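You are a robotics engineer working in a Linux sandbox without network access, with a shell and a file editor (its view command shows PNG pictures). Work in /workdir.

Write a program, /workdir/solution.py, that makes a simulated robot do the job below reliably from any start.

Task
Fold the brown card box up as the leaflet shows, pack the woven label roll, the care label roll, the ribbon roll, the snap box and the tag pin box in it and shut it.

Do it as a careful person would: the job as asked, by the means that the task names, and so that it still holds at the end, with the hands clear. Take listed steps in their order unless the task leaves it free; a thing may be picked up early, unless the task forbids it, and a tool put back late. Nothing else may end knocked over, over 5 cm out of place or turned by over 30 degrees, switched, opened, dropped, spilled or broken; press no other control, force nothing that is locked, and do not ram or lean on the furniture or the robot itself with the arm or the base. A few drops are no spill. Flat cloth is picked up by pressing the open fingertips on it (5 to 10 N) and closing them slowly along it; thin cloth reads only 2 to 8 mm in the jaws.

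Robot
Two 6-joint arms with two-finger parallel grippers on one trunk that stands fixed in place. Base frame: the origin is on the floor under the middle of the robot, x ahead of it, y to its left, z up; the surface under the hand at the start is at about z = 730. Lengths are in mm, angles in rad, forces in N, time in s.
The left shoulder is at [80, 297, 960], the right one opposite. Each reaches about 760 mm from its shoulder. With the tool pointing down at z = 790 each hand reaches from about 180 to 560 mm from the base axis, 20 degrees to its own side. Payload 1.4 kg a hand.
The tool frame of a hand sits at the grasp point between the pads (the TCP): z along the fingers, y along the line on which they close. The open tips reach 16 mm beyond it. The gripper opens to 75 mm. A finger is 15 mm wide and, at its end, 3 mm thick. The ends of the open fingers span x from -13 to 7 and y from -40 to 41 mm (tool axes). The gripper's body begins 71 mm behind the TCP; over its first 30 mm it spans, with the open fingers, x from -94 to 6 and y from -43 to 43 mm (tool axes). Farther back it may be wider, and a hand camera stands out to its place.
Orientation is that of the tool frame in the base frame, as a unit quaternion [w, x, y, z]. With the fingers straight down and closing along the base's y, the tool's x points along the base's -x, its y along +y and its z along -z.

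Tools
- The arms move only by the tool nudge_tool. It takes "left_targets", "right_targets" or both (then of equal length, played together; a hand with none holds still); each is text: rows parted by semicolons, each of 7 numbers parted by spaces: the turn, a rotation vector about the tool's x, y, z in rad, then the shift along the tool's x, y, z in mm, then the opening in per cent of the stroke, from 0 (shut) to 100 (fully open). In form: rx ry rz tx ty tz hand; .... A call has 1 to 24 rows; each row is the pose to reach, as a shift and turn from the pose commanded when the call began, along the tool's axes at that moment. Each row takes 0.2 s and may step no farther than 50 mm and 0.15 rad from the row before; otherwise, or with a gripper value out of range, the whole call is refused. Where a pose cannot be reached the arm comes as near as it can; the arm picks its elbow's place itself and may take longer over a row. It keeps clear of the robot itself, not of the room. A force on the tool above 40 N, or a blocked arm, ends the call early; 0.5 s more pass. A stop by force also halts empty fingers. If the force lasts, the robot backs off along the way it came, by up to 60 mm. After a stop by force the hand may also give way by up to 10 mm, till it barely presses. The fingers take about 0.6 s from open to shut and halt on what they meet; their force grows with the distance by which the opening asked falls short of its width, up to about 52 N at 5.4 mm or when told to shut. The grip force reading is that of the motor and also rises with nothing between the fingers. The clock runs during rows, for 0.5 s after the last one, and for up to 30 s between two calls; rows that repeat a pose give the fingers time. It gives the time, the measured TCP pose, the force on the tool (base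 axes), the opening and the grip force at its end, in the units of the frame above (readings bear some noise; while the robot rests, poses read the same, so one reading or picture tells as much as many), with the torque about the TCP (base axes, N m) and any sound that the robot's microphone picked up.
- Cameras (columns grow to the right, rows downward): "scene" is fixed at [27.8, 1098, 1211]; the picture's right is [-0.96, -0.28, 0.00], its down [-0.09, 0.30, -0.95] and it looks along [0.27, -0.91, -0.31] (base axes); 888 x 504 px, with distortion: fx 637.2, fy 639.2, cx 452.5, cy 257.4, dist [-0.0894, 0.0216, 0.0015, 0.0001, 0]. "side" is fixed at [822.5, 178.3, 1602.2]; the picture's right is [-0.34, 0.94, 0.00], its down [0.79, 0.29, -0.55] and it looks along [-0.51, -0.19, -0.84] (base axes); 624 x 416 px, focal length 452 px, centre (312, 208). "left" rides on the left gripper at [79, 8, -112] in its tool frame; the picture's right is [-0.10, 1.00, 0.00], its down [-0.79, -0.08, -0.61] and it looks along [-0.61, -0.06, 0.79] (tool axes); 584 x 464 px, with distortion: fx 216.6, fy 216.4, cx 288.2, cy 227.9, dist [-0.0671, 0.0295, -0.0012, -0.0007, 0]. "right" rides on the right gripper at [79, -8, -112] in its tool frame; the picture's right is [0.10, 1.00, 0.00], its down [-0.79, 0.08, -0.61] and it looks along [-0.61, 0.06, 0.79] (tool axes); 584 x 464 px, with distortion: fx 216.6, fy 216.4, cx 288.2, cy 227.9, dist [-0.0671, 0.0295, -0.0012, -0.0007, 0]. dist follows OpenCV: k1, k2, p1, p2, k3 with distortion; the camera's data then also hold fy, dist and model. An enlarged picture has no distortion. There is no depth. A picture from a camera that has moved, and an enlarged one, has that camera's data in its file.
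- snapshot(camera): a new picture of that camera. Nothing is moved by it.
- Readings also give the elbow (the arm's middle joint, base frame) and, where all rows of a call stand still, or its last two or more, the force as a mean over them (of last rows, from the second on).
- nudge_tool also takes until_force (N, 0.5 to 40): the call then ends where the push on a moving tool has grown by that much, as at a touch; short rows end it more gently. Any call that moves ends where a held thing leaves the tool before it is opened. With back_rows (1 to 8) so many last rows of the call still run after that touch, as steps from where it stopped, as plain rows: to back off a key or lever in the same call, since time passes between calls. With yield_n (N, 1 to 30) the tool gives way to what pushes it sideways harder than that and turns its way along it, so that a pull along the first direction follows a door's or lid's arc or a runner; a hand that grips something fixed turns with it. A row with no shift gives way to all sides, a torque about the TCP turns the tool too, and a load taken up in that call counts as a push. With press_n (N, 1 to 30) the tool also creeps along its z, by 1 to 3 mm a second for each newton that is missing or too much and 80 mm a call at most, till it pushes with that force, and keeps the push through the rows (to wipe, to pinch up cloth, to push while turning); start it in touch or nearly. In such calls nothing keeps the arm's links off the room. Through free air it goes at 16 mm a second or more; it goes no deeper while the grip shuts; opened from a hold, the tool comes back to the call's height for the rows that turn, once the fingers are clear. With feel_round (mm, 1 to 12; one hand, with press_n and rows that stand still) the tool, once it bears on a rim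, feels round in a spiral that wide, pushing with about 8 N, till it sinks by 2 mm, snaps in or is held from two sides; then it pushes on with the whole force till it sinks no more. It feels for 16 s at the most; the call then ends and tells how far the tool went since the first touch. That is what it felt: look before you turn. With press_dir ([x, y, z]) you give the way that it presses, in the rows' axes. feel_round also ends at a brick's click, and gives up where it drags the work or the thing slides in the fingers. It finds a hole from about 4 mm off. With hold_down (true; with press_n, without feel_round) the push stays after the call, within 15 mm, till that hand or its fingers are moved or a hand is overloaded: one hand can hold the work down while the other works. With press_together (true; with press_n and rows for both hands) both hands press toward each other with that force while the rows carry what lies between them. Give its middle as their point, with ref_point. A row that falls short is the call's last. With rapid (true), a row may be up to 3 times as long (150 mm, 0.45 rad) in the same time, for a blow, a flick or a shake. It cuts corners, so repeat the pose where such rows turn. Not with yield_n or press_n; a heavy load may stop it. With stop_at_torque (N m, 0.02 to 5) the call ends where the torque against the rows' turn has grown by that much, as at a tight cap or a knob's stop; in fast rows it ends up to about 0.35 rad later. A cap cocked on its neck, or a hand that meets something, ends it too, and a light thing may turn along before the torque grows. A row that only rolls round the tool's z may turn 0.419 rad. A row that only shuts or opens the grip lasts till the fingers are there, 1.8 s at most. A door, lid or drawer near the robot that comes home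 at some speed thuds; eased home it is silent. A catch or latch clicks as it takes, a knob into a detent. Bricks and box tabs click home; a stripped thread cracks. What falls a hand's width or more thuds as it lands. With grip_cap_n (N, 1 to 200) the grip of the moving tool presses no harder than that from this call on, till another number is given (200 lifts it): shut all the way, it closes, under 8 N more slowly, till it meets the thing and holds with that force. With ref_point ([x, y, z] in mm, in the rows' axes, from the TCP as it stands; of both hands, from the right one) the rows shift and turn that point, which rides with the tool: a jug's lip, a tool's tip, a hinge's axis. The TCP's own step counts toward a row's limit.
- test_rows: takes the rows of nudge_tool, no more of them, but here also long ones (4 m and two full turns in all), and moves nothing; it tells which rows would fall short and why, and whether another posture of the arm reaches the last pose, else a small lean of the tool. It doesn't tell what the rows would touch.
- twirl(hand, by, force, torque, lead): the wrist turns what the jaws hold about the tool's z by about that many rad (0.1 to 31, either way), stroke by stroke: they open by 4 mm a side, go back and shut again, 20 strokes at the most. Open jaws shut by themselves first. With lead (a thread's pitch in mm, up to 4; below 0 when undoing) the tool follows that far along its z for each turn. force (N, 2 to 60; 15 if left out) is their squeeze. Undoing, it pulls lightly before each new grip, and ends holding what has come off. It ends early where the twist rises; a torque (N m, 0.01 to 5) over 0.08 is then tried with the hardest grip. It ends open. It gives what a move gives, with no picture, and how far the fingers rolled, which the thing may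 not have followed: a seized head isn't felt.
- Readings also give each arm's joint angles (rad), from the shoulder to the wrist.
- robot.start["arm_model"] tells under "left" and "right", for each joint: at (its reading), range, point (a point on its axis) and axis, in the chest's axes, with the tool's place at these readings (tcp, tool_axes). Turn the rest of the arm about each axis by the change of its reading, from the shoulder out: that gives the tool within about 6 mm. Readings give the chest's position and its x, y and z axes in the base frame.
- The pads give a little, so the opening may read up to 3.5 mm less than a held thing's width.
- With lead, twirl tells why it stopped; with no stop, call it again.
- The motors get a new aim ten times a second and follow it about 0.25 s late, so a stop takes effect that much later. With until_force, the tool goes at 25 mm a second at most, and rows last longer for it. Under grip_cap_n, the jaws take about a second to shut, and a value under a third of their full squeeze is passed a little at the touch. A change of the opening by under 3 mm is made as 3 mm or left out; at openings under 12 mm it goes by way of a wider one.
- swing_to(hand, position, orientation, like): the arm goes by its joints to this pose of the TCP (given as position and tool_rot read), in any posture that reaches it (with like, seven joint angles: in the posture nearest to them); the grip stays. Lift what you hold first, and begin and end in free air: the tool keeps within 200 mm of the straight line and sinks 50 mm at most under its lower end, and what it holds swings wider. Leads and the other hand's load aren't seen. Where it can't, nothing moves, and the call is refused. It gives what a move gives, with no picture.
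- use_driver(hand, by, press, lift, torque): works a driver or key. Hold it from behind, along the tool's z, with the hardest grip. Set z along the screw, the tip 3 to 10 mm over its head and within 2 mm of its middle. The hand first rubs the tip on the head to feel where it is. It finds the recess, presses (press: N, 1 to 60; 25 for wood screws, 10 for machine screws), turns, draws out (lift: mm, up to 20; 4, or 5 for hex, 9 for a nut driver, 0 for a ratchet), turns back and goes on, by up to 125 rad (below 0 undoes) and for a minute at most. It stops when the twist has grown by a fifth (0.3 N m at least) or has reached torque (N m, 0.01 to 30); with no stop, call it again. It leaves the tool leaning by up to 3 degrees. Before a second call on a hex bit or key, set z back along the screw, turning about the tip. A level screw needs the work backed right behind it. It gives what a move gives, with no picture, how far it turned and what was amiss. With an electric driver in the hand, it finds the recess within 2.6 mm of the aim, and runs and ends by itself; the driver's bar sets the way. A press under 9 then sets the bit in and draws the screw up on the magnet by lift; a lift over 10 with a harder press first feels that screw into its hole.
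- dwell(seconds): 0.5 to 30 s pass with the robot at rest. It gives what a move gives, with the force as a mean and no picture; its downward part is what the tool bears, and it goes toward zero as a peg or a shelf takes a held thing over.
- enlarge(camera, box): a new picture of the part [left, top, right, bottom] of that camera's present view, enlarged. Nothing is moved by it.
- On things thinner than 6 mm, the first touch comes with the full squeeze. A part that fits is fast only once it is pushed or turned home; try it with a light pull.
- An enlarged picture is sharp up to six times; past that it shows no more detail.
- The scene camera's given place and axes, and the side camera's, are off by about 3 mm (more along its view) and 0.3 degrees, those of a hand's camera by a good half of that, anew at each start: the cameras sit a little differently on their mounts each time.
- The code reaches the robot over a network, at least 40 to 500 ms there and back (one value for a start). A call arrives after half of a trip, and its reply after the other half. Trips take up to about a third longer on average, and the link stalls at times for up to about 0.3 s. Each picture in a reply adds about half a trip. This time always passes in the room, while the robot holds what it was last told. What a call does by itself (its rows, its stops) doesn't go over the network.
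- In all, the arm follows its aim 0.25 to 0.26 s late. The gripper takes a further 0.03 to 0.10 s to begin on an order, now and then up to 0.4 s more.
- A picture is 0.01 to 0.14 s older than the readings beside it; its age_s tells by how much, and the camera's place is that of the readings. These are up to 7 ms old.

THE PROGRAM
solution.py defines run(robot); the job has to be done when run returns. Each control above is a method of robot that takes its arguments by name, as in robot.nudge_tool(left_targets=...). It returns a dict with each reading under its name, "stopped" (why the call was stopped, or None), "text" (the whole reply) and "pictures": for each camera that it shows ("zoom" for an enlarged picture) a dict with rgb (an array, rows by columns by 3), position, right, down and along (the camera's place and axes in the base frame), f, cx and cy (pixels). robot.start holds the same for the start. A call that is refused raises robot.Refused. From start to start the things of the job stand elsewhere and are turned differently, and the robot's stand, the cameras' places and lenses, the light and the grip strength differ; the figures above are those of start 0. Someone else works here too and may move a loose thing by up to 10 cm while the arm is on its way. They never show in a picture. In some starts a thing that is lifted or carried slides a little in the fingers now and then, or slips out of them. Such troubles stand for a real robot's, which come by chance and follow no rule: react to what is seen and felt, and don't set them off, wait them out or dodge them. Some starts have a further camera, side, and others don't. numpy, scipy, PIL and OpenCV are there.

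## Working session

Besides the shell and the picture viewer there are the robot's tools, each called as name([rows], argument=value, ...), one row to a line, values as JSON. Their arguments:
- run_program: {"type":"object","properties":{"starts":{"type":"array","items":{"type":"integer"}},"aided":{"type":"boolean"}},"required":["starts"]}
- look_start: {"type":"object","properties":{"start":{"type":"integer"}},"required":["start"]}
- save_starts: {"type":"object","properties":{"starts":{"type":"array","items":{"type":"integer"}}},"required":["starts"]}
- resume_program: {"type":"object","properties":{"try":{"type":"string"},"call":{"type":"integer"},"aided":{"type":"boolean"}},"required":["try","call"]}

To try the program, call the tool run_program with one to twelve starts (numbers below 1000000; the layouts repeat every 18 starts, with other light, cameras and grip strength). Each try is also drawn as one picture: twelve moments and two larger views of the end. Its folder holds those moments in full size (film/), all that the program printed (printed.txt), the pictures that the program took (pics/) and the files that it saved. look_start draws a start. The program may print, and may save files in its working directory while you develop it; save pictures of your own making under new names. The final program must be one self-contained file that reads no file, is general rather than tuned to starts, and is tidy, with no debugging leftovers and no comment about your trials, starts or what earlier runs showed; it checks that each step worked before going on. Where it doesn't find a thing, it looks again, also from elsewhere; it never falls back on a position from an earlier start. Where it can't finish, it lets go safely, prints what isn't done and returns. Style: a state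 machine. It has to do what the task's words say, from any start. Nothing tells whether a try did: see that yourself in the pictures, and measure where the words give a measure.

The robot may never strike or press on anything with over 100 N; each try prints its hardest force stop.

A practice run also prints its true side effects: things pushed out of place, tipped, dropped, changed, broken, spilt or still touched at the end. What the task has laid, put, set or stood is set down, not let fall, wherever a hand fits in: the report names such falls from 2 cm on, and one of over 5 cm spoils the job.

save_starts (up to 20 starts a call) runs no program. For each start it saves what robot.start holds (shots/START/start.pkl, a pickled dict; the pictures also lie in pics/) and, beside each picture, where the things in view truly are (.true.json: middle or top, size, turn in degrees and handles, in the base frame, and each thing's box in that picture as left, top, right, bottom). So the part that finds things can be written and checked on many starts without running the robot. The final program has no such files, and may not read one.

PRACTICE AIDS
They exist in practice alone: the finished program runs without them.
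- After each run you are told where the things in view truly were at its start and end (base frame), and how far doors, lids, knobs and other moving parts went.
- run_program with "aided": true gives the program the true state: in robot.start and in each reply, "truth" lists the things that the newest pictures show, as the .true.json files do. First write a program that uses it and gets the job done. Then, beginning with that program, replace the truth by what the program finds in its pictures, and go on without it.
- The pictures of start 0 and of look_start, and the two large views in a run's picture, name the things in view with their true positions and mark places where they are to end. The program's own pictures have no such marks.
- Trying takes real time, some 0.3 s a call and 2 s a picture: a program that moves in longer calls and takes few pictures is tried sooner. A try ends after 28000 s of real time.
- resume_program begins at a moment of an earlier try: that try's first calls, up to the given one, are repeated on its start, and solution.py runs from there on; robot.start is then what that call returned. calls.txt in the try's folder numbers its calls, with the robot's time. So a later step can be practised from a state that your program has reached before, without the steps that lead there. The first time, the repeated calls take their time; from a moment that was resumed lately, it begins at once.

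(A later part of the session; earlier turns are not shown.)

```bash
cd /workdir; cat dev/ops.py; cat dev/vis.py
```

```text
from xp import *
from plan import *
PRESS=22
def inframe(H,p,z,n,w,sx):
    """pose whose one finger has its inner tip edge at p and its pad facing n"""
    z=unit(z);n=unit(np.asarray(n,float)-z*(z@np.asarray(n,float)));y=sx*n
    return H@T_(np.stack([np.cross(y,z),y,z],1),np.asarray(p,float)+n*w/2-16*z)
def lean(B,h,p,out,side,roll):
    """tool rotation at base point p: tilted out / sideways (tangents), rolled from the arm's natural roll"""
    r=unit(np.r_[p[0]-60,p[1]+SGN[h]*300,0]);t=np.cross(UP,r)
    return tool(p,out*r+side*t-UP,-np.cos(roll)*r-np.sin(roll)*t)
def raised(T,d): T=T.copy();T[2,3]+=d;return T
def backed(T,d): return T@T_(p=[0,0,-d])
def key(way,w): return (way[0],w,way[1])
def holders(g,spots,obst,hands=HANDS,counter=np.zeros(3)):
    B=g.B;out={h:[] for h in HANDS}
    for h in hands:
        c=[]
        for p,o,sd,ro in product(spots,(0,.25,.5),SGN[h]*np.array([-.25,0,.25,.5]),(-1.3,-.65,0,.65,1.3)):
            T=lean(B,h,app(B.box(),[*p,1.5]),o,sd,ro);c.append((8*abs(o)+8*abs(sd)+abs(ro),[(T,0,at(T,tip(T),counter-PRESS*UP)),(T,0,at(T,tip(T),-PRESS*UP)),(raised(T,65),0)],T))
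        out[h]=ranked(B,h,c,obst)
    return out
def clear(g,paths,obst):
    n=max(len(p) for p in paths.values());S={}
    for h in HANDS:
        p=paths.get(h) or [(g.des[h],0,g.grip[h])];S[h]=np.array([balls(h,q,gr*.75) for q,_,gr in p+p[-1:]*(n-len(p))])
        if h in paths:
            C=S[h]
            if shelfgap(C).min()<3 or (C[...,2]-RADII).min()<TABLE+20: return False
            if len(obst) and (cdist(C.reshape(-1,3),obst).min(1).reshape(C.shape[:2])-RADII).min()<5: return False
    return min(armgap([a],[b]) for a,b in zip(S['left'],S['right']))>15
def leg(h,qs,grip):
    out=[]
    for q0,q1 in zip(qs,qs[1:]):
        D=inv(fk(h,q0))@fk(h,q1);n=int(np.ceil(max(1,np.abs(q1-q0).max()/.13,np.linalg.norm(D[:3,3])/42,np.linalg.norm(rv(D[:3,:3]))/.13)))
        out+=[(q0+(q1-q0)*(i+1)/n,np.zeros(3),grip) for i in range(n)]
    return out
PARK={h:ik(h,tool([290,-SGN[h]*340,950],[0,0,-1],[-1,0,0])) for h in HANDS}
def travel(g,goals):
    """goals: hand -> (pose or None for the parking place, grip)"""
    obst=standing(g.B);routes={}
    for h,(T,gr) in goals.items():
        q0=g.des[h];q1=PARK[h] if T is None else g.B.motor(h,T);R=[[q0,q1]]
        for z in (830,890,970):
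            v=[ik(h,raised(fk(h,q),max(0,z-fk(h,q)[2,3]))) for q in (q0,q1)]
            v=[q for q in v if margin(q)>0];R.append([q0]+v+[q1])
        R+=[[q0,PARK[h],q1],[q0]+v[:1]+[PARK[h]]+v[-1:]+[q1]]
        routes[h]=[leg(h,r,gr) for r in R]
    hs=list(routes)
    for combo in sorted(product(*routes.values()),key=lambda c:max(map(len,c))):
        for wait in [None]+(hs if len(hs)>1 else []):
            p=dict(zip(hs,combo))
            if wait: p[wait]=[(g.des[wait],np.zeros(3),g.grip[wait])]*(len(p[OTHER[wait]])*2//3)+p[wait]
            if clear(g,p,obst): return g.play(p)
    print('   no clear route');return g.play({h:r[-1] for h,r in routes.items()})
def hold(g,h,T,counter=(0,0,0)):
    return [(raised(T,3),None,0),(T,None,0),(T,at(T,tip(T),np.array([0,0,-PRESS])+counter),0)]
def unhold(g,h):
    T=g.aim(h);return [(T,[0,0,-2]),raised(T,8),raised(T,65)]

def look(g,hs,moved=3,tag='look'):
    B=g.B;B.loosen(B.ix['box'],[moved,moved,moved/150]);i=B.ix['lift'];B.reset(i,0,B.sd0[i])
    for h in hs: g.move(h,[g.aim(h)])
    R=[g.call('snapshot',camera=h) for h in hs];q=B.fit([B.take(r['pictures'][h],h) for r,h in zip(R,hs)],Ls=(20,13,8,5,4,3))
    t=truth(R[-1]);b=B.x[B.ix['box']];a=B.ang()
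    if 'box' in t: print(tag,'%.2f %d'%q[:2],'box err',(b[:2]-t['box'][:2]).round(1),round((np.degrees(b[2])-t['box'][3]+180)%360-180,1),{k:round(a[k]-v) for k,v in t.items() if k!='box' and abs(a[k]-v)>3})
def follow(g,h,steps,extra=None,tol=3,most=14,tries=3,speed=40,tag=''):
    """steps: lists of (pose, contact point, force, grip). After each list the force is corrected by the lag of the contact point."""
    extra=np.zeros(3) if extra is None else extra
    for n,step in enumerate(steps):
        for i in range(tries if n==len(steps)-1 else 2):
            def force(f): f=f+extra;hz=np.hypot(*f[:2]);return np.r_[f[:2]*min(1,most/max(hz,1e-6)),np.clip(f[2],-24,10)]
            g.move(h,[(T,at(T,p,force(f)),gr) for T,p,f,gr in (step if i==0 else step[-1:])],speed=speed)
            T,p,f,gr=step[-1];e=p-app(g.pose(h)@inv(T),p);q=g.q(h);_,P,A=chain(h,q);J=np.cross(A,p-P).T
            extra=force(f)-f+.8*np.linalg.solve(J/STIFF@J.T/1000,np.clip(e,-18,18));show(g,h,'%s%d.%d e%s F%s'%(tag,n,i,e.round(),force(f).round(1)))
            if np.linalg.norm(e)<(tol if n==len(steps)-1 else 9): break
    return e,extra
def approach(g,h,T,grip,k=None,Tk=None,up=55):
    travel(g,{h:(raised(T,up),grip),OTHER[h]:(None if k is None else raised(Tk,65),0)})
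CREASE={'sideL':(45.2,127,(-35,0,35),132),'sideR':(45.2,127,(-35,0,35),132),'wingL':(36.5,110,None,165),'wingR':(36.5,110,None,165),'flap':(36.7,174,(-55,-25,0,25,55),165)}
def crease(g,name,hands=HANDS,spots=None):
    B=g.B;H=hinge(g,name);L,length,along,final=CREASE[name];lift=2*length/L;d=min(26,68-L);r=L-10
    if along is None: along=[np.sign(H[:3,1]@B.box()[:3,1])*s for s in(-2,13,28)]
    pinch=lift/.7*1.8;shove=pinch*.25;pivot=8 if name=='flap' else 12
    def anchor(c,t,w,f=0,gr=0,z=1.5,sh=0):
        s,lat,sx=c;t=np.radians(t);z+=6*abs(lat);T=inframe(H,[-d,s,z],[np.sin(t),lat,-np.cos(t)],[1,0,0],w,sx)
        F=H[:3,:3]@[-shove*(gr==0)*(f>0),0,-f]
        return (T,at(T,app(H,[-d+sh*w,s+6*np.sign(lat),0]),F),gr)
    def spot(c,x,z,f=0,fz=0):
        s,lat,sx=c;return inframe(H,[x,s,z+6*abs(lat)],[-.12,lat,-1],[-1,0,0],75,-sx),app(H,[x,s,z]),H[:3,:3]@[-f,0,fz],100
    def loaded(T,p,f,gr): return (T,at(T,p,f),gr)
    push=lambda *a:loaded(*spot(*a))
    def arc(c,a):
        a=np.radians(a);co,si=np.cos(a),np.sin(a)
        if a<np.pi/2: return spot(c,L*co+1.5*si,min(L*si-8,r),lift*(1.15-.2*si),.36*lift*co)
        return spot(c,r*co+1.5*si,r*si-1.5*co,lift*.95*si,lift*1.1*co)
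    obst=standing(B);work=[]
    for h in hands:
        work+=ranked(B,h,[(110*c[1]**2+abs(c[0])/20,[key(anchor(c,-2,75,PRESS,sh=.2),75),key(anchor(c,12,62,PRESS),62),key(push(c,L,0,lift),75),key(loaded(*arc(c,100)),75),key(loaded(*arc(c,final)),75),(push(c,10,85)[0],75)],c) for c in product(along,(-.45,-.3,-.15,0,.15,.3,.45),(1,-1))],obst,2)
    work.sort(key=lambda o:-o[0])
    if spots is None: spots=[app(inv(B.box())@H,[-x,y,0])[:2] for x in(95,135) for y in(-48,48)] if name!='flap' else [(x,y) for x in(-55,0,55) for y in (130,160)]
    sc,w,o,gap=pair(work,holders(g,spots,obst,[OTHER[h] for h in hands],H[:3,0]*lift*.5));h,c,k,Th=w[2],w[3],o[2],o[3]
    print(name,h,c,'score %.0f %.0f gap %.0f'%(w[4],o[4],gap),app(inv(B.box()),tip(Th)).round(),Th[:3,2].round(2))
    approach(g,h,anchor(c,-2.3,75)[0],100);look(g,[h]);H=hinge(g,name)
    g.move(h,[anchor(c,-2.3,75,gr=100,z=10)],speed=80)
    g.move(h,[anchor(c,-2.3,75,gr=100)]+[anchor(c,-2.3,75,PRESS,100,sh=.4)]*2+[anchor(c,-2.3,d+L,PRESS,sh=.25)]*5,speed=40,grip_cap_n=pinch)
    w=g.r[h+'_gripper_width'];d=float(np.clip(w-L,15,38))
    way=[anchor(c,t,d+L-t/5,PRESS) for t in np.linspace(-2.3,pivot,7)[1:]];f=way[-1]
    g.move(h,way+[f],turn=.3,speed=60);show(g,h,'pivot')
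    g.move(h,[(f[0],f[1],100),(f[0],f[1]/2,100),anchor(c,pivot,75,5,100),anchor(c,pivot,75,0,100,z=10),push(c,L+10,16)],turn=.3,speed=60)
    travel(g,{k:(raised(Th,65),0)})
    g.play({h:g.line(h,[push(c,L+8,6),push(c,L+8,0,0,-1)],speed=50),k:g.line(k,hold(g,k,Th),speed=80)},hold=1)
    way=[push(c,L,0,lift*1.1)]+[loaded(*arc(c,a)) for a in range(15,76,5)]
    g.play({h:g.line(h,way,speed=30),k:g.line(k,[hold(g,k,Th,H[:3,0]*lift*.5)[-1]])});show(g,h,'pushed')
    marks=[75,95,115,final] if final<140 else [75,95,120,145,final]
    follow(g,h,[[arc(c,a) for a in np.linspace(a0,a1,4)[1:]] for a0,a1 in zip(marks,marks[1:])])
    if final>140: g.move(h,[push(c,-r,5,0,-2.2*lift)],hold=4)
    else: g.move(h,[(g.aim(h),g.push[h])],hold=4)
    show(g,h,'held')
    g.move(h,[push(c,-r*.6,r),push(c,0,L+8),push(c,10,L+14),push(c,10,85)],speed=80);g.move(k,unhold(g,k))
    B.setang(name,.6*(final-12),6);show(g,h,'rest')

def fingerhull(depth):
    return np.array([[x,y*(2+.14*dd),-dd] for dd in (0,depth) for x in (6,-6-.85*dd) for y in (1,-1)])
def ear(g,name,hands=HANDS,final=140):
    B=g.B;H=hinge(g,name);r=38 if 'F' in name else 33
    def spot(R,a,f=0,gap=0):
        a=np.radians(a);d=H[:3,:3]@[np.cos(a),0,np.sin(a)];n=H[:3,:3]@[-np.sin(a),0,np.cos(a)]
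        p=H[:3,3]+r*d-n*((fingerhull(20)@R.T@n).max()+1.5+gap);T=T_(R,p-16*R[:,2])
        return T,p,n*f,0
    def P(*a,**k): T,p,f,gr=spot(*a,**k);return (T,at(T,p,f),gr)
    obst=standing(B,skip=[name]);work=[];mid=app(H,[25,0,25])
    for h in hands:
        c=[]
        for o,sd,ro in product((0,.25,.5),(-.3,0,.3),(-1.6,-1.1,-.55,0,.55,1.1,1.6)):
            R=lean(B,h,mid,o,sd,ro)[:3,:3];slope=max(0,-(R[:,0]@H[:3,2]),R[:,0]@H[:3,0])
            c.append((10*o+10*abs(sd)+8*slope,[(P(R,0,gap=10)[0],0),(P(R,70)[0],0),key(P(R,final,2.5),0),(raised(P(R,0,gap=10)[0],55),0)],R))
        work+=ranked(B,h,c,obst)
    work.sort(key=lambda o:-o[0]);sx=1 if name[-1]=='R' else -1;sy=-1 if 'F' in name else 1
    sc,w,o,gap=pair(work,holders(g,[(-sx*x,-sy*y) for x in(0,40) for y in(0,35)],standing(B),[OTHER[h] for h in hands]));h,R,k,Th=w[2],w[3],o[2],o[3]
    print(name,h,R[:,0].round(2),R[:,2].round(2),'score %.0f %.0f gap %.0f'%(w[4],o[4],gap),app(inv(B.box()),tip(Th)).round(),Th[:3,2].round(2))
    approach(g,h,P(R,0,gap=10)[0],0,k,Th);look(g,[h]);H=hinge(g,name)
    g.play({h:g.line(h,[P(R,0,gap=10)],speed=80),k:g.line(k,hold(g,k,Th),speed=80)})
    follow(g,h,[[spot(R,a,2) for a in np.linspace(a0,a1,n)] for a0,a1,n in ((0,100,10),(110,final,4))],tol=5,speed=50,most=6)
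    T=P(R,60)[0];g.move(h,[P(R,115,1),P(R,90),T,raised(T,55)],speed=80);g.move(k,unhold(g,k))
    B.setang(name,.6*(final-12),8);show(g,h,'rest')

def front(g,hands=HANDS):
    B=g.B;H=hinge(g,'front');R=95.5
    def spot(c,x,z,f=0,fz=0,w=0,t=-8):
        s,lat,sx=c;t=np.radians(t)
        return inframe(H,[x,s,z+6*abs(lat)],[np.sin(t),lat,-np.cos(t)],[1,0,0],w,sx),app(H,[x,s,z]),H[:3,:3]@[-f,0,fz],w/.75
    def loaded(T,p,f,gr): return (T,at(T,p,f),gr)
    push=lambda *a,**k:loaded(*spot(*a,**k))
    def rise(c,a):
        f=np.interp(a,[0,20,45,90],[8,8,5.5,4.5]);fz=np.interp(a,[0,8,20,35],[0,1.5,1,0]);dz=np.interp(a,[15,50],[0,10]);a=np.radians(a)
        return spot(c,R*np.cos(a)+2,R*np.sin(a)-dz,f,fz)
    def over(c,b,w=0):
        t=np.interp(b,[90,180],[-8,0]);b=np.radians(b);return spot(c,-2+37*np.cos(b)+3*np.sin(b),48+37*np.sin(b),8*np.sin(b),9*np.cos(b),w,t)
    obst=standing(B);work=[]
    for h in hands:
        work+=ranked(B,h,[(110*c[1]**2+abs(c[0])/20,[key(push(c,R,0,8),0),key(loaded(*over(c,100)),0),key(push(c,-36,20,2,-18,38,0),38)],c) for c in product((-20,0,20),(-.3,-.15,0,.15,.3),(1,-1))],obst)
    work.sort(key=lambda o:-o[0])
    sc,w,o,gap=pair(work,holders(g,[(x,y) for x in(-40,0,40) for y in(15,40)],obst,[OTHER[h] for h in hands],H[:3,0]*4));h,c,k,Th=w[2],w[3],o[2],o[3]
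    print('front',h,c,'score %.0f %.0f gap %.0f'%(w[4],o[4],gap),app(inv(B.box()),tip(Th)).round(),Th[:3,2].round(2))
    approach(g,h,push(c,R+10,0)[0],0,k,Th);look(g,[h]);H=hinge(g,'front')
    g.play({h:g.line(h,[push(c,R+10,8),push(c,R+10,0,0,-2)],speed=60),k:g.line(k,hold(g,k,Th),speed=80)},hold=1)
    g.play({h:g.line(h,[push(c,R+2,0,4,-2),push(c,R+2,0,8,-1)],speed=30),k:g.line(k,[hold(g,k,Th,H[:3,0]*4)[-1]])},hold=1);show(g,h,'touch')
    for a0,a1 in((0,9),(9,18),(18,36),(36,60),(60,84)):
        g.move(h,[loaded(*rise(c,a)) for a in np.arange(a0+3,a1+1,3)],speed=30);t=show(g,h,'rise%d'%a1)
    if t['front']<30: return
    e,ex=follow(g,h,[[over(c,b) for b in bs] for bs in((95,105,115),(125,135,145))],tries=2,tol=6,tag='over')
    e,ex=follow(g,h,[[over(c,145,w) for w in(15,30,45)]+[over(c,b,45) for b in(160,170,180)]],ex,tries=2,tol=6,tag='flat')
    e,ex=follow(g,h,[[spot(c,-37,38,1,-12,40,0)],[spot(c,-34,28,1,-13,37,0),spot(c,-32,18,1,-14,35,0)]],ex*[0,0,1],tol=5,most=5,tag='down')
    g.move(h,[push(c,-32+x,16,2,-12,35-x,0) for x in(6,12,18,24)]+[(push(c,-8,15,2,-8,10,0)[:2])+(0,)]*4,grip_cap_n=200);show(g,h,'shut')
    g.move(h,[push(c,-18,15,0,0,30,0)]*3+[push(c,-18,90,0,0,30,0)],speed=80);g.move(k,unhold(g,k));show(g,h,'rest')
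import cv2,numpy as np
from kin import *
TH=3.0
def mir(P): return [(-x,y) for x,y in P]
_side=[(96.5,-63.5),(141.7,-63.5),(141.7,63.5),(96.5,63.5)]
_fe=[(99.5,-63.3),(99.5,-122),(129.5,-122),(139.7,-102),(139.7,-63.3)]
_be=[(139.7,63.3),(139.7,95),(129.5,115.5),(99.5,115.5),(99.5,63.3)]
_wing=[(92.5,117.7),(99,118.5),(107,124),(115,133),(122,144),(129,158),(129,213.5),(92.5,227.7)]
# name: parent, hinge point, hinge axis, outline
PANELS={
 'floor':(None,None,None,[(-96.5,-66.5),(96.5,-66.5),(96.5,66.5),(-96.5,66.5)]),
 'sideR':('floor',(96.5,0),(0,-1),_side),'sideL':('floor',(-96.5,0),(0,1),mir(_side)[::-1]),
 'earFR':('sideR',(0,-63.3),(-1,0),_fe),'earFL':('sideL',(0,-63.3),(-1,0),mir(_fe)[::-1]),
 'earBR':('sideR',(0,63.3),(1,0),_be),'earBL':('sideL',(0,63.3),(1,0),mir(_be)[::-1]),
 'front':('floor',(0,-66.5),(-1,0),[(-98,-111.5),(98,-111.5),(98,-72),(96.5,-66.5),(-96.5,-66.5),(-98,-72)]),
 'top':('front',(0,-111.5),(-1,0),[(-93.5,-118.2),(93.5,-118.2),(93.5,-111.5),(-93.5,-111.5)]),
 'inner':('top',(0,-118.2),(-1,0),[(-93.5,-118.2),(-91,-162),(-71,-162),(-69,-165),(-37.5,-165),(-35,-162),(35,-162),(37.5,-165),(69,-165),(71,-162),(91,-162),(93.5,-118.2)]),
 'back':('floor',(0,66.5),(1,0),[(-96.5,66.5),(96.5,66.5),(96.5,111.6),(-96.5,111.6)]),
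 'lid':('back',(0,111.6),(1,0),[(-92.5,111.6),(92.5,111.6),(92.5,234.6),(-92.5,234.6)]),
 'wingR':('lid',(92.5,0),(0,-1),_wing),'wingL':('lid',(-92.5,0),(0,1),mir(_wing)[::-1]),
 'flap':('lid',(0,234.6),(1,0),[(-87,234.6),(87,234.6),(75.5,271.3),(-75.5,271.3)]),
}
NAMES=list(PANELS)
TRUE={'right side':'sideR','left side':'sideL','right front ear':'earFR','left front ear':'earFL','right back ear':'earBR','left back ear':'earBL','front wall':'front','wall top':'top','inner wall':'inner','back wall':'back','lid':'lid','right lid wing':'wingR','left lid wing':'wingL','lid flap':'flap'}
def frames(ang):
    F={}
    for n,(par,p,a,_) in PANELS.items():
        if par is None: F[n]=np.eye(4);continue
        R=vr(np.r_[a,0]*np.radians(ang.get(n,0.)));c=np.r_[p,0.]
        F[n]=F[par]@T_(R,c-R@c)
    return F
def app(T,P): return np.asarray(P)@T[:3,:3].T+T[:3,3]
def camT(p): 
    R=np.stack([p['right'],p['down'],p['along']],1);u,_,v=np.linalg.svd(R);return T_(u@v,p['position'])
def proj(p,X):
    z=np.maximum(X[...,2],1e-3);x=X[...,0]/z;y=X[...,1]/z
    if 'dist' in p:
        k1,k2,p1,p2,k3=p['dist'];r2=np.minimum(x*x+y*y,9);g=1+r2*(k1+r2*(k2+r2*k3))
        x,y=x*g+2*p1*x*y+p2*(r2+2*x*x),y*g+p1*(r2+2*y*y)+2*p2*x*y
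    return np.stack([x*p['f']+p['cx'],y*p.get('fy',p['f'])+p['cy']],-1)
def rays(p,uv):
    uv=np.asarray(uv,float).reshape(-1,1,2);K=np.array([[p['f'],0,p['cx']],[0,p.get('fy',p['f']),p['cy']],[0,0,1]])
    x=cv2.undistortPointsIter(uv,K,np.array(p.get('dist',[0]*5),float),None,None,(3,30,1e-6)).reshape(-1,2)
    return np.c_[x,np.ones(len(x))]
def boxT(truth):
    b=[t for t in truth if t['name']=='brown card box'][0]
    return T_(Rz(np.radians(b['yaw'])),np.array(b['centre'])+[0,0,.5])
def draw(p,Tcb,ang,im=None,col=(0,255,0),s=1,z=1.5):
    im=cv2.resize(p['rgb'][...,::-1].copy(),None,fx=s,fy=s,interpolation=cv2.INTER_CUBIC) if im is None else im
    F=frames(ang)
    for n,(_,_,_,P) in PANELS.items():
        P=np.array(P,float);Q=np.concatenate([np.linspace(a,b,8) for a,b in zip(P,np.roll(P,-1,0))])
        X=app(Tcb@F[n],np.c_[Q,np.full(len(Q),z)]);u=(proj(p,X)+.5)*s-.5
        ok=(X[:,2]>10)&(np.abs(u).max(1)<5000)&(np.hypot(X[:,0],X[:,1])<2.2*X[:,2])
        for i in range(len(u)-1):
            if ok[i] and ok[i+1]: cv2.line(im,tuple((u[i]*16).astype(int).tolist()),tuple((u[i+1]*16).astype(int).tolist()),col,1,cv2.LINE_AA,4)
    return im
def loadpic(f):
    import json
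    p=json.load(open(f[:-4]+'.json'));p['rgb']=cv2.imread(f)[...,::-1].copy();return p

def chroma(rgb,blur=0.7):
    f=cv2.GaussianBlur(rgb.astype(np.float32),(0,0),blur)+2
    a=np.log(f[...,0]/f[...,1]);b=np.log(f[...,1]/f[...,2]);v=f.mean(2)
    return a,b,v
def greypoint(a,b,v):
    m=(v>70)&(v<245)
    H,ea,eb=np.histogram2d(a[m][::3],b[m][::3],bins=50,range=[[-.25,.25],[-.25,.25]])
    H=cv2.GaussianBlur(H,(0,0),1.5);i,j=np.unravel_index(H.argmax(),H.shape)
    return ea[i]+.005,eb[j]+.005
def cardmap(rgb,blur=0.7):
    a,b,v=chroma(rgb,blur);g=greypoint(a,b,v);a=a-g[0];b=b-g[1]
    t=(a*.165+b*.255)/.0923;d=(a*.255-b*.165)/.304
    return np.clip(t,0,1)*np.exp(-(d/.11)**4)*np.clip((2.4-t)*2,0,1),t,v

def _samples(step=5.0):
    S=[]
    for k,n in enumerate(NAMES):
        P=np.array(PANELS[n][3],float)
        area=np.sum(P[:,0]*np.roll(P[:,1],-1)-P[:,1]*np.roll(P[:,0],-1))
        for a,b in zip(P,np.roll(P,-1,0)):
            L=np.linalg.norm(b-a);e=(b-a)/L;m=max(1,int(round(L/step)))
            if L<4: continue
            for t in (np.arange(m)+.5)/m: S.append([k,*(a+t*(b-a)),*e,*(np.sign(area)*np.array([e[1],-e[0]]))])
    return np.array(S)
SAMP=_samples()
def clipnear(X,z0=15):
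    out=[]
    for a,b in zip(X,np.roll(X,-1,0)):
        if a[2]>=z0: out.append(a)
        if (a[2]>=z0)!=(b[2]>=z0): out.append(a+(b-a)*(z0-a[2])/(b[2]-a[2]))
    return np.array(out)
def polypix(p,X):
    X=clipnear(X)
    if len(X)<3: return None
    t=np.arange(10)[None,:,None]/10
    X=(X[:,None]*(1-t)+np.roll(X,-1,0)[:,None]*t).reshape(-1,3)
    return np.clip(proj(p,X),-4000,4000)
def rendermask(p,Tcb,F):
    M=np.zeros(p['rgb'].shape[:2],np.uint8)
    for n in NAMES:
        P=np.array(PANELS[n][3],float)
        for z in (-1.5,1.5):
            u=polypix(p,app(Tcb@F[n],np.c_[P,np.full(len(P),z)]))
            if u is not None: cv2.fillPoly(M,[(u*8).round().astype(np.int32)],1,shift=3)
    return M
def samp(im,u,border=0):
    u=np.asarray(u,np.float32);sh=u.shape[:-1];u=u.reshape(len(u),-1,2)
    return cv2.remap(im,u[...,0].copy(),u[...,1].copy(),cv2.INTER_LINEAR,borderMode=cv2.BORDER_CONSTANT,borderValue=border).reshape(sh)
def place(F,k,P):
    M=np.array([F[n] for n in NAMES])[k]
    return np.einsum('nij,nj->ni',M[:,:3,:3],P)+M[:,:3,3]
def prep(p):
    if 'card' in p: return
    c,t,v=cardmap(p['rgb']);p['card']=c;p['v']=v
    vm=np.median(v[c>.8]) if (c>.8).sum()>200 else np.median(v)
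    dark=((v<.62*vm)&(c<.5)).astype(np.uint8)
    dark=cv2.dilate(cv2.morphologyEx(dark,cv2.MORPH_OPEN,np.ones((5,5),np.uint8)),np.ones((7,7),np.uint8))
    p['free']=(1-dark).astype(np.float32)
def silhouette(p,Tcb,ang):
    F=frames(ang);k=SAMP[:,0].astype(int);n=len(k)
    mk=lambda xy,z:app(Tcb,place(F,k,np.c_[xy,np.full(n,z)]))
    X=mk(SAMP[:,1:3],0);u=proj(p,X)
    e=proj(p,mk(SAMP[:,1:3]+SAMP[:,3:5],0))-u;le=np.linalg.norm(e,axis=1)+1e-9;nr=np.c_[e[:,1],-e[:,0]]/le[:,None]
    nr*=np.where(((proj(p,mk(SAMP[:,1:3]+SAMP[:,5:7],0))-u)*nr).sum(1)<0,-1,1)[:,None]
    z=np.where(((proj(p,mk(SAMP[:,1:3],1.5))-u)*nr).sum(1)>0,1.5,-1.5)
    P=np.c_[SAMP[:,1:3],z];u=proj(p,app(Tcb,place(F,k,P)))
    H,W=p['rgb'].shape[:2];M=rendermask(p,Tcb,F).astype(np.float32)
    ok=(X[:,2]>20)&(u[:,0]>3)&(u[:,0]<W-4)&(u[:,1]>3)&(u[:,1]<H-4)&(np.hypot(X[:,0],X[:,1])<2.3*X[:,2])
    ok&=samp(M,u[:,None]+nr[:,None]*np.array([2.5,4,6])[None,:,None]).max(1)<.3
    return k[ok],P[ok],u[ok],nr[ok],np.clip(le[ok]*5/4,.2,1)
def search(p,u,nr,L):
    w=4;s=np.arange(-L-w,L+w+.01,.5);U=u[:,None]+nr[:,None]*s[None,:,None]
    c=samp(p['card'],U);fr=samp(p['free'],U)
    m=2*w;ker=np.r_[np.linspace(.4,1,m),0,-np.linspace(1,.4,m)];ker/=ker[:m].sum()
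    sc=cv2.filter2D(c,-1,ker[None].astype(np.float32))[:,m:-m];fr=cv2.erode(fr,np.ones((1,2*m+1),np.uint8))[:,m:-m];s=s[m:-m]
    sc=sc*(fr>.9);j=(sc*(1-.3*(s/L)**2)).argmax(1);i=np.arange(len(u));best=sc[i,j]
    jj=np.clip(j,1,len(s)-2);a,b,c_=sc[i,jj-1],sc[i,jj],sc[i,jj+1]
    d=s[jj]+.5*np.clip(.5*(a-c_)/np.minimum(a-2*b+c_,-1e-6),-1,1)
    return d,(best>.4)&(j==jj),fr[:,len(s)//2]>.9
def expT(x): return T_(vr(x[:3]),x[3:6])
def fitcam(p,Tcb0,ang,sig=(.06,8),Ls=(35,25,16,10,6,4,3),piv=(0,-15,145)):
    """camera correction only"""
    prep(p);x=np.zeros(6);Pv=T_(p=piv);W=np.r_[[1/sig[0]]*3,[1/sig[1]]*3]
    Tx=lambda x:Pv@inv(expT(x))@inv(Pv)@Tcb0
    F=frames(ang);q=0;cov=np.eye(6)
    for L in Ls:
        k,P,u,nr,wt=silhouette(p,Tx(x),ang)
        if len(k)<10: return Tx(x),0,0,cov
        d,ok,vis=search(p,u,nr,L);tg=u+nr*d[:,None];X=place(F,k,P)[ok];n=nr[ok];tg=tg[ok]
        f=lambda x:((proj(p,app(Tx(x),X))-tg)*n).sum(1)
        for it in range(4):
            r=f(x);J=np.stack([(f(x+np.eye(6)[i]*h)-r)/h for i,h in enumerate([1e-4]*3+[1e-2]*3)],1)
            sc=max(.7,L/(3+it));w=wt[ok]/(1+(r/sc)**2)**2/(sc*sc*4)
            A=J.T@(J*w[:,None])+np.diag(W*W);x=x-np.linalg.solve(A,J.T@(w*r)+W*W*x)
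        cov=np.linalg.inv(A);r=f(x)
    return Tx(x),(np.abs(r)<1.2).sum()/max(1,vis.sum()),(np.abs(r)<1.2).sum(),cov
```

View /workdir/start0/pics/000_side.png

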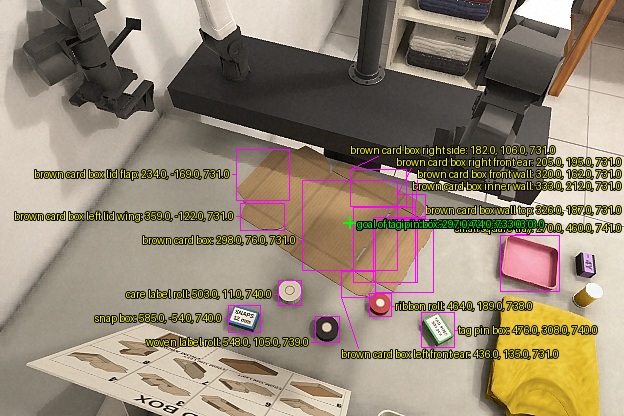

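```bash
cd /workdir; ls v | head -80; ls shots/4 shots/4/pics; cat solution.py; cat dev/log.sh; cat shots/4/pics/*scene.true.json | head -150
```

```text
a.png
b.png
shots/4:
pics
start.pkl

shots/4/pics:
000_left.json
000_left.png
000_left.true.json
000_right.json
000_right.png
000_right.true.json
000_scene.json
000_scene.png
000_scene.true.json
000_side.json
000_side.png
000_side.true.json
import sys;sys.path.insert(0,'/workdir/dev')
from ops import *
import copy
LOG=[]
def seen(g,h,tag,H,sx,zoom=False):
    B=copy.deepcopy(g.B);r=g.call('snapshot',camera=h);p=B.take(r['pictures'][h],h);i=B.ix['slack'+h];B.reset(i,0,[.01,.01,.01,.03,.03,.03]);q=B.fit([p],Ls=(20,13,8,5,4,3))
    w=g.r[h+'_gripper_width'];P=[[0,-sx*w/2,16],[0,sx*w/2,16]];Hb=inv(g.B.box())@H
    a=app(inv(H)@g.pose(h),P);b=app(inv(B.box(flat=False)@Hb)@B.hand(h,p['q'],slack=True),P)
    print(tag,'read',a[0],a[1],'seen',b[0],b[1],'%.2f'%q[0],w,g.r[h+'_grip_force'],{k:v for k,v in truth(r).items() if k!='box' and v>1})
    LOG.append((h,p['q'],wrench(g.push[h]),g.pose(h),g.B.box()@inv(B.box(flat=False))@B.hand(h,p['q'],slack=True)))
    if zoom: hpeek(g,h,tag,(170,190,410,330))
def test(g,name,h,c,cap,shove,ts,d=22.8):
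    L=CREASE[name][0];print(name,h,c)
    def anchor(t,w,f=0,gr=0,z=1.5,sh=0):
        s,lat,sx=c;t=np.radians(t);z+=6*abs(lat);T=inframe(H,[-d,s,z],[np.sin(t),lat,-np.cos(t)],[1,0,0],w,sx)
        return (T,at(T,app(H,[-d+sh*w,s+6*np.sign(lat),0]),H[:3,:3]@[-shove*(gr==0)*(f>0),0,-f]),gr)
    H=hinge(g,name);travel(g,{h:(anchor(-2.3,75,z=55)[0],100),OTHER[h]:(None,0)});look(g,[h]);H=hinge(g,name)
    g.move(h,[anchor(-2.3,75,gr=100,z=10)],speed=80,hold=1);seen(g,h,'hover',H,c[2])
    g.move(h,[anchor(-2.3,75,gr=100),anchor(-2.3,75,6,100,sh=.4)],speed=40,hold=1);seen(g,h,'touch',H,c[2])
    g.move(h,[anchor(-2.3,75,PRESS,100,sh=.4)]*2,speed=40);seen(g,h,'press',H,c[2],True)
    g.move(h,[anchor(-2.3,d+L,PRESS,sh=.25)]*5,speed=40,grip_cap_n=cap);seen(g,h,'pinch',H,c[2],True)
    w=g.r[h+'_gripper_width'];d=w-L
    for t in ts:
        f=anchor(t,w-t/4,PRESS);g.move(h,[f],turn=.3);seen(g,h,'t%d'%t,H,c[2],True)
    g.move(h,[(f[0],f[1],100),(f[0],f[1]/2,100),anchor(t,75,5,100),anchor(t,75,0,100,z=10),anchor(t,75,0,100,z=60)],turn=.3,speed=80)
def run(robot):
    g=begin(robot,'/workdir/runs/011_start4/s0.pkl')
    test(g,'sideL','left',(35,-.3,1),14.4,3.6,(1,))
    test(g,'sideR','left',(-35,.15,-1),14.4,3.6,(1,))
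    test(g,'sideR','right',(35,0,1),14.4,3.6,(1,))
    test(g,'flap','right',(0,0,-1),20,4,(1,),26)
    pickle.dump(LOG,open('log.pkl','wb'))
#!/bin/bash
# compact view of the newest run's log
d=$(ls -d /workdir/runs/* | tail -1); sed -E "s/'//g; s/ +/ /g; s/\[ /[/g; s/\.0([],}])/\1/g" $d/printed.txt | cut -c1-${1:-150}
{"time_s": 0.0, "things": [{"name": "brown card box", "centre": [379.0, 28.0, 731.0], "size": [193.0, 133.0, 3.0], "yaw": 177.0, "tilt": 0, "foot_top_z": [730.0, 733.0], "box": [417, 292, 539, 355]}, {"name": "woven label roll", "centre": [491.0, -284.0, 739.0], "size": [46.0, 46.0, 18.0], "yaw": 12.0, "tilt": 0, "foot_top_z": [730.0, 748.0], "box": [474, 231, 494, 247]}, {"name": "brown card box inside", "top": [379.0, 26.0, 733.0], "size": [166.0, 96.0], "yaw": 177.0}, {"name": "care label roll", "centre": [602.0, -163.0, 740.0], "size": [46.0, 46.0, 20.0], "yaw": -83.0, "tilt": 0, "foot_top_z": [730.0, 750.0], "box": [408, 244, 429, 261]}, {"name": "ribbon roll", "centre": [576.0, 24.0, 738.0], "size": [42.0, 42.0, 17.0], "yaw": -171.0, "tilt": 0, "foot_top_z": [730.0, 747.0], "box": [378, 286, 399, 304]}, {"name": "snap box", "centre": [693.0, 242.0, 740.0], "size": [52.0, 36.0, 20.0], "yaw": 122.0, "tilt": 0, "foot_top_z": [730.0, 750.0], "box": [262, 325, 287, 351]}, {"name": "tag pin box", "centre": [600.0, 123.0, 740.0], "size": [52.0, 36.0, 20.0], "yaw": -125.0, "tilt": 0, "foot_top_z": [730.0, 750.0], "box": [336, 304, 369, 329]}, {"name": "brown card box wall top", "centre": [384.0, 143.0, 731.0], "moves": "turns", "axis": [1.0, -0.05, 0.0], "pivot": [384.0, 139.0, 731.0], "now": -0.0, "shut_open": [90.0, 0.0], "box": [405, 339, 501, 371]}, {"name": "brown card box inner wall", "centre": [386.0, 168.0, 731.0], "handles": [[386.0, 182.0, 731.0]],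 "moves": "turns", "axis": [1.0, -0.05, 0.0], "pivot": [385.0, 146.0, 731.0], "now": 0.0, "shut_open": [90.0, 0.0], "box": [394, 341, 499, 385]}, {"name": "brown card box front wall", "centre": [383.0, 117.0, 731.0], "moves": "turns", "axis": [1.0, -0.05, 0.0], "pivot": [382.0, 94.0, 731.0], "now": -0.0, "shut_open": [90.0, 0.0], "box": [404, 326, 512, 369]}, {"name": "brown card box right front ear", "centre": [264.0, 125.0, 731.0], "handles": [[270.0, 147.0, 731.0]], "moves": "turns", "axis": [1.0, -0.05, 0.0], "pivot": [262.0, 96.0, 731.0], "now": -0.0, "shut_open": [90.0, 0.0], "box": [502, 353, 536, 378]}, {"name": "brown card box left front ear", "centre": [502.0, 114.0, 731.0], "handles": [[494.0, 136.0, 731.0]], "moves": "turns", "axis": [1.0, -0.05, 0.0], "pivot": [502.0, 85.0, 731.0], "now": -0.0, "shut_open": [90.0, 0.0], "box": [387, 319, 416, 342]}, {"name": "brown card box right side", "centre": [260.0, 33.0, 731.0], "moves": "turns", "axis": [0.05, 1.0, 0.0], "pivot": [283.0, 32.0, 731.0], "now": 0.0, "shut_open": [90.0, 0.0], "box": [513, 316, 560, 361]}, {"name": "brown card box left side", "centre": [498.0, 22.0, 731.0], "moves": "turns", "axis": [-0.05, -1.0, 0.0], "pivot": [475.0, 23.0, 731.0], "now": 0.0, "shut_open": [90.0, 0.0], "box": [397, 288, 448, 325]}, {"name": "brown card box back wall", "centre": [375.0, -62.0, 731.0], "moves": "turns", "axis": [-1.0, 0.05, 0.0], "pivot": [376.0, -39.0, 731.0], "now": -0.0, "shut_open": [90.0, 0.0], "box": [450, 283, 546, 316]}, {"name": "brown card box right back ear", "centre": [256.0, -56.0, 731.0], "handles": [[259.0, -75.0, 731.0]], "moves": "turns", "axis": [-1.0, 0.05, 0.0], "pivot": [256.0, -30.0, 731.0], "now": 0.0, "shut_open": [90.0, 0.0], "box": [540, 304, 564, 322]}]}
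```

```bash
cd /workdir; ls runs | head -50; ls runs/001*/ runs/001*/pics runs/002*/pics | head -60; cat mont.py
```

```text
002_start3
003_start4
004_start2
005_start7
006_start2
007_start2
008_start0
009_start0
010_start15
011_start4
012_start4
012_start9
013_start4
014_start4
014_start9
015_start4
016_start4
017_start4
018_start4
019_start4
020_start4
021_start4
022_start4
023_start4
024_start4
025_start4
026_start4
027_start4
028_start4
029_start4
030_start4
031_start4
032_start4
033_start4
runs/002_start3/pics:
000_left.json
000_left.png
000_right.json
000_right.png
000_scene.json
000_scene.png
000_side.json
000_side.png
001_zoom.json
001_zoom.png
002_zoom.json
002_zoom.png
003_zoom.json
003_zoom.png
004_zoom.json
004_zoom.png
005_zoom.json
005_zoom.png
006_zoom.json
006_zoom.png
007_zoom.json
007_zoom.png
008_zoom.json
008_zoom.png
import sys,cv2,numpy as np
def mont(files,out,cols=3,scale=1.0,labels=None):
    ims=[]
    for i,f in enumerate(files):
        im=cv2.imread(f) if isinstance(f,str) else f
        im=cv2.resize(im,None,fx=scale,fy=scale,interpolation=cv2.INTER_AREA if scale<1 else cv2.INTER_CUBIC)
        l=labels[i] if labels else (f[-28:] if isinstance(f,str) else str(i))
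        cv2.putText(im,l,(4,14),cv2.FONT_HERSHEY_SIMPLEX,0.45,(0,0,0),3);cv2.putText(im,l,(4,14),cv2.FONT_HERSHEY_SIMPLEX,0.45,(0,255,255),1)
        ims.append(im)
    h=max(i.shape[0] for i in ims);w=max(i.shape[1] for i in ims)
    rows=(len(ims)+cols-1)//cols
    M=np.zeros((rows*h,cols*w,3),np.uint8)
    for k,im in enumerate(ims):
        M[(k//cols)*h:(k//cols)*h+im.shape[0],(k%cols)*w:(k%cols)*w+im.shape[1]]=im
    cv2.imwrite(out,M)
if __name__=='__main__':
    mont(sys.argv[4:],sys.argv[1],int(sys.argv[2]),float(sys.argv[3]))ls: cannot access 'runs/001*/': No such file or directory
ls: cannot access 'runs/001*/pics': No such file or directory
```

```bash
cd /workdir; python3 mont.py v/a.png 4 0.5 runs/002_start3/pics/00[1-8]_zoom.png; python3 -c "
import cv2;print(cv2.imread('v/a.png').shape)"
```

```text
(416, 1248, 3)
```

View /workdir/v/a.png

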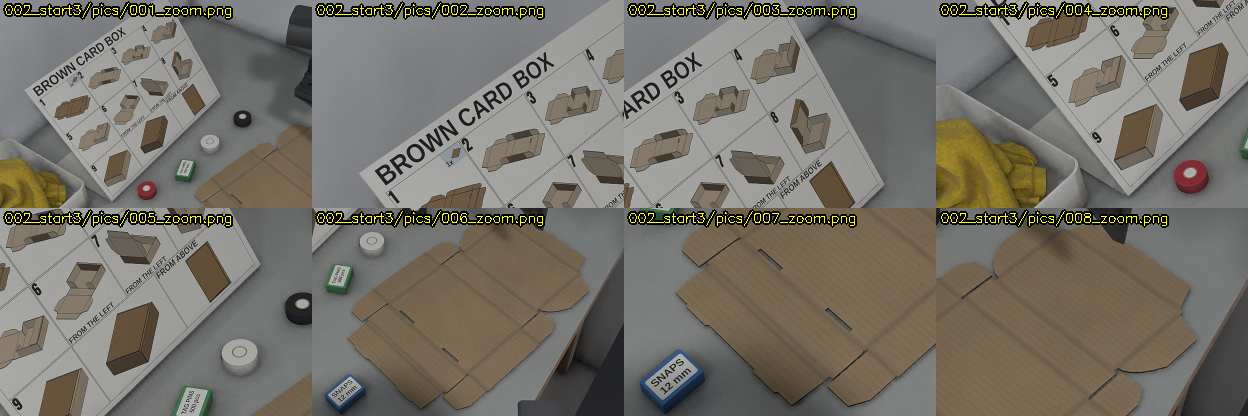

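```bash
cd /workdir; python3 - <<'E'
import json,glob
for s in range(18):
    T={}
    for f in glob.glob(f'shots/{s}/pics/*.true.json'):
        for t in json.load(open(f))['things']:
            if 'centre' in t and 'moves' not in t: T[t['name']]=t
    it=['woven label roll','care label roll','ribbon roll','snap box','tag pin box']
    b=T['brown card box']
    print(s,[int(v) for v in b['centre'][:2]],int(b['yaw']),'|',' '.join('%d,%d'%tuple(T[i]['centre'][:2]) for i in it if i in T),'|',' '.join('%s(%d,%d;%d)'%(n[:9],*t['centre'][:2],max(t['size'][:2])) for n,t in T.items() if n not in it and 'brown' not in n and abs(t['centre'][1])<520 and t['centre'][0]<900 and t['centre'][2]>700))
E
for r in 031 032; do grep -E "rise|touch|front" runs/${r}_start4/printed.txt | cut -c1-200; done
```

```text
0 [298, 76] 165 | 548,105 503,11 464,189 585,-54 476,308 | small squ(270,460;110)
1 [360, 204] 172 | 483,-118 565,-11 514,71 567,251 640,373 | 
2 [383, 56] 179 | 649,-163 672,-25 595,93 587,339 645,163 | 
3 [426, -85] 166 | 621,-258 639,-140 678,53 488,138 638,-40 | spare lab(335,472;45) thread re(415,470;31)
4 [379, 28] 177 | 491,-284 602,-163 576,24 693,242 600,123 | 
5 [327, 156] 165 | 448,-174 504,-13 549,77 524,168 537,280 | 
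6 [326, 84] 149 | 503,-228 425,-132 533,-12 551,72 546,266 | 
7 [428, -28] -174 | 641,102 599,-294 630,-89 524,220 632,-18 | 
8 [393, 201] 152 | 548,-100 549,33 640,119 622,363 557,140 | small squ(320,510;110)
9 [417, 162] 155 | 667,-96 659,0 518,-154 638,89 667,269 | 
10 [418, -44] 176 | 628,-319 598,-217 644,24 565,168 660,167 | small squ(420,360;110)
11 [371, 11] -30 | 589,-211 623,-112 588,33 656,255 681,131 | 
12 [439, -25] -158 | 709,-210 714,-290 704,-82 688,78 585,214 | 
13 [278, -134] -155 | 571,-136 538,-352 423,27 470,-67 499,50 | thread re(315,470;31) small squ(270,360;110) spare lab(235,472;45)
14 [438, 231] 145 | 520,-42 673,-36 642,33 622,107 629,394 | 
15 [483, 127] 164 | 568,-239 622,-61 673,123 687,231 679,311 | 
16 [380, -93] -159 | 539,-385 660,-175 645,-274 578,-12 659,33 | thread re(415,420;31) spare lab(335,422;45) small squ(370,310;110) folded ye(585,354;229)
17 [355, 145] 142 | 613,-75 530,-44 609,67 645,278 503,312 | small squ(320,460;110)
sideL down {'box': [379.0, 28.0, 731.0, 177.0, 0], 'sideL': 0.0, 'earFL': 0.0, 'front': 0.0, 'earBL': 0.0, 'top': 0.0, 'inner': 0.0, 'back': 0.0, 'wingL': 0.0, 'sideR': 0.0} [-144.   -39.1   -3.3] [-6
pivot {'box': [380.0, 27.0, 731.0, 177.0, 0], 'sideL': 0.1, 'earFL': 0.0, 'front': 0.0, 'top': -0.0, 'earBL': 0.0, 'inner': -0.0, 'back': 0.0, 'sideR': 0.0, 'wingL': 0.0} [-64.3 -36.9   0.3] [-118.7  
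front left (0, 0, 1) score 25 18 gap 37 [40. 40.  2.] [-0.   0.3 -0.9]
touch {'inner': 0.0, 'earFR': 0.0} [  -0.5 -159.2    0.5] [  -0.5 -159.2    0.5] [-3.6, 8.5, 4.4] 0.0 0.0
rise9 {'inner': 3.0, 'top': 3.6, 'front': 5.9} [  -1.1 -157.5   16.5] [  -1.1 -157.5   16.5] [0.4, 6.2, -2.1] 0.0 0.0
rise18 {'inner': 6.6, 'top': 7.6, 'front': 11.1} [  -0.9 -154.1   30.6] [  -0.9 -154.1   30.6] [-0.9, 4.7, -1.9] 0.0 0.1
rise36 {'top': -0.1, 'inner': 0.0, 'front': 0.0} [  -5.3 -115.7   55.5] [  -5.3 -115.7   55.5] [-0.6, 0.3, -2.4] 0.0 0.1
rise60 {'wingR': 0.0} [ -3.8 -89.9  77. ] [ -3.8 -89.9  77. ] [-0.4, 0.2, -1.9] 0.0 0.1
rise84 {} [ -6.2 -54.3  90.4] [ -6.2 -54.3  90.4] [-3.4, 2.3, 0.4] 0.0 0.1
SAVED front call 164
2 front {'box': [378.0, 29.0, 731.0, 178.0, 0]} ('l', [-6.2, -54.3, 90.4], [-3.4, 2.3, 0.4]) ('r', [47.5, 40.2, -1.6], [-1.1, -2.7, 21.9])
```

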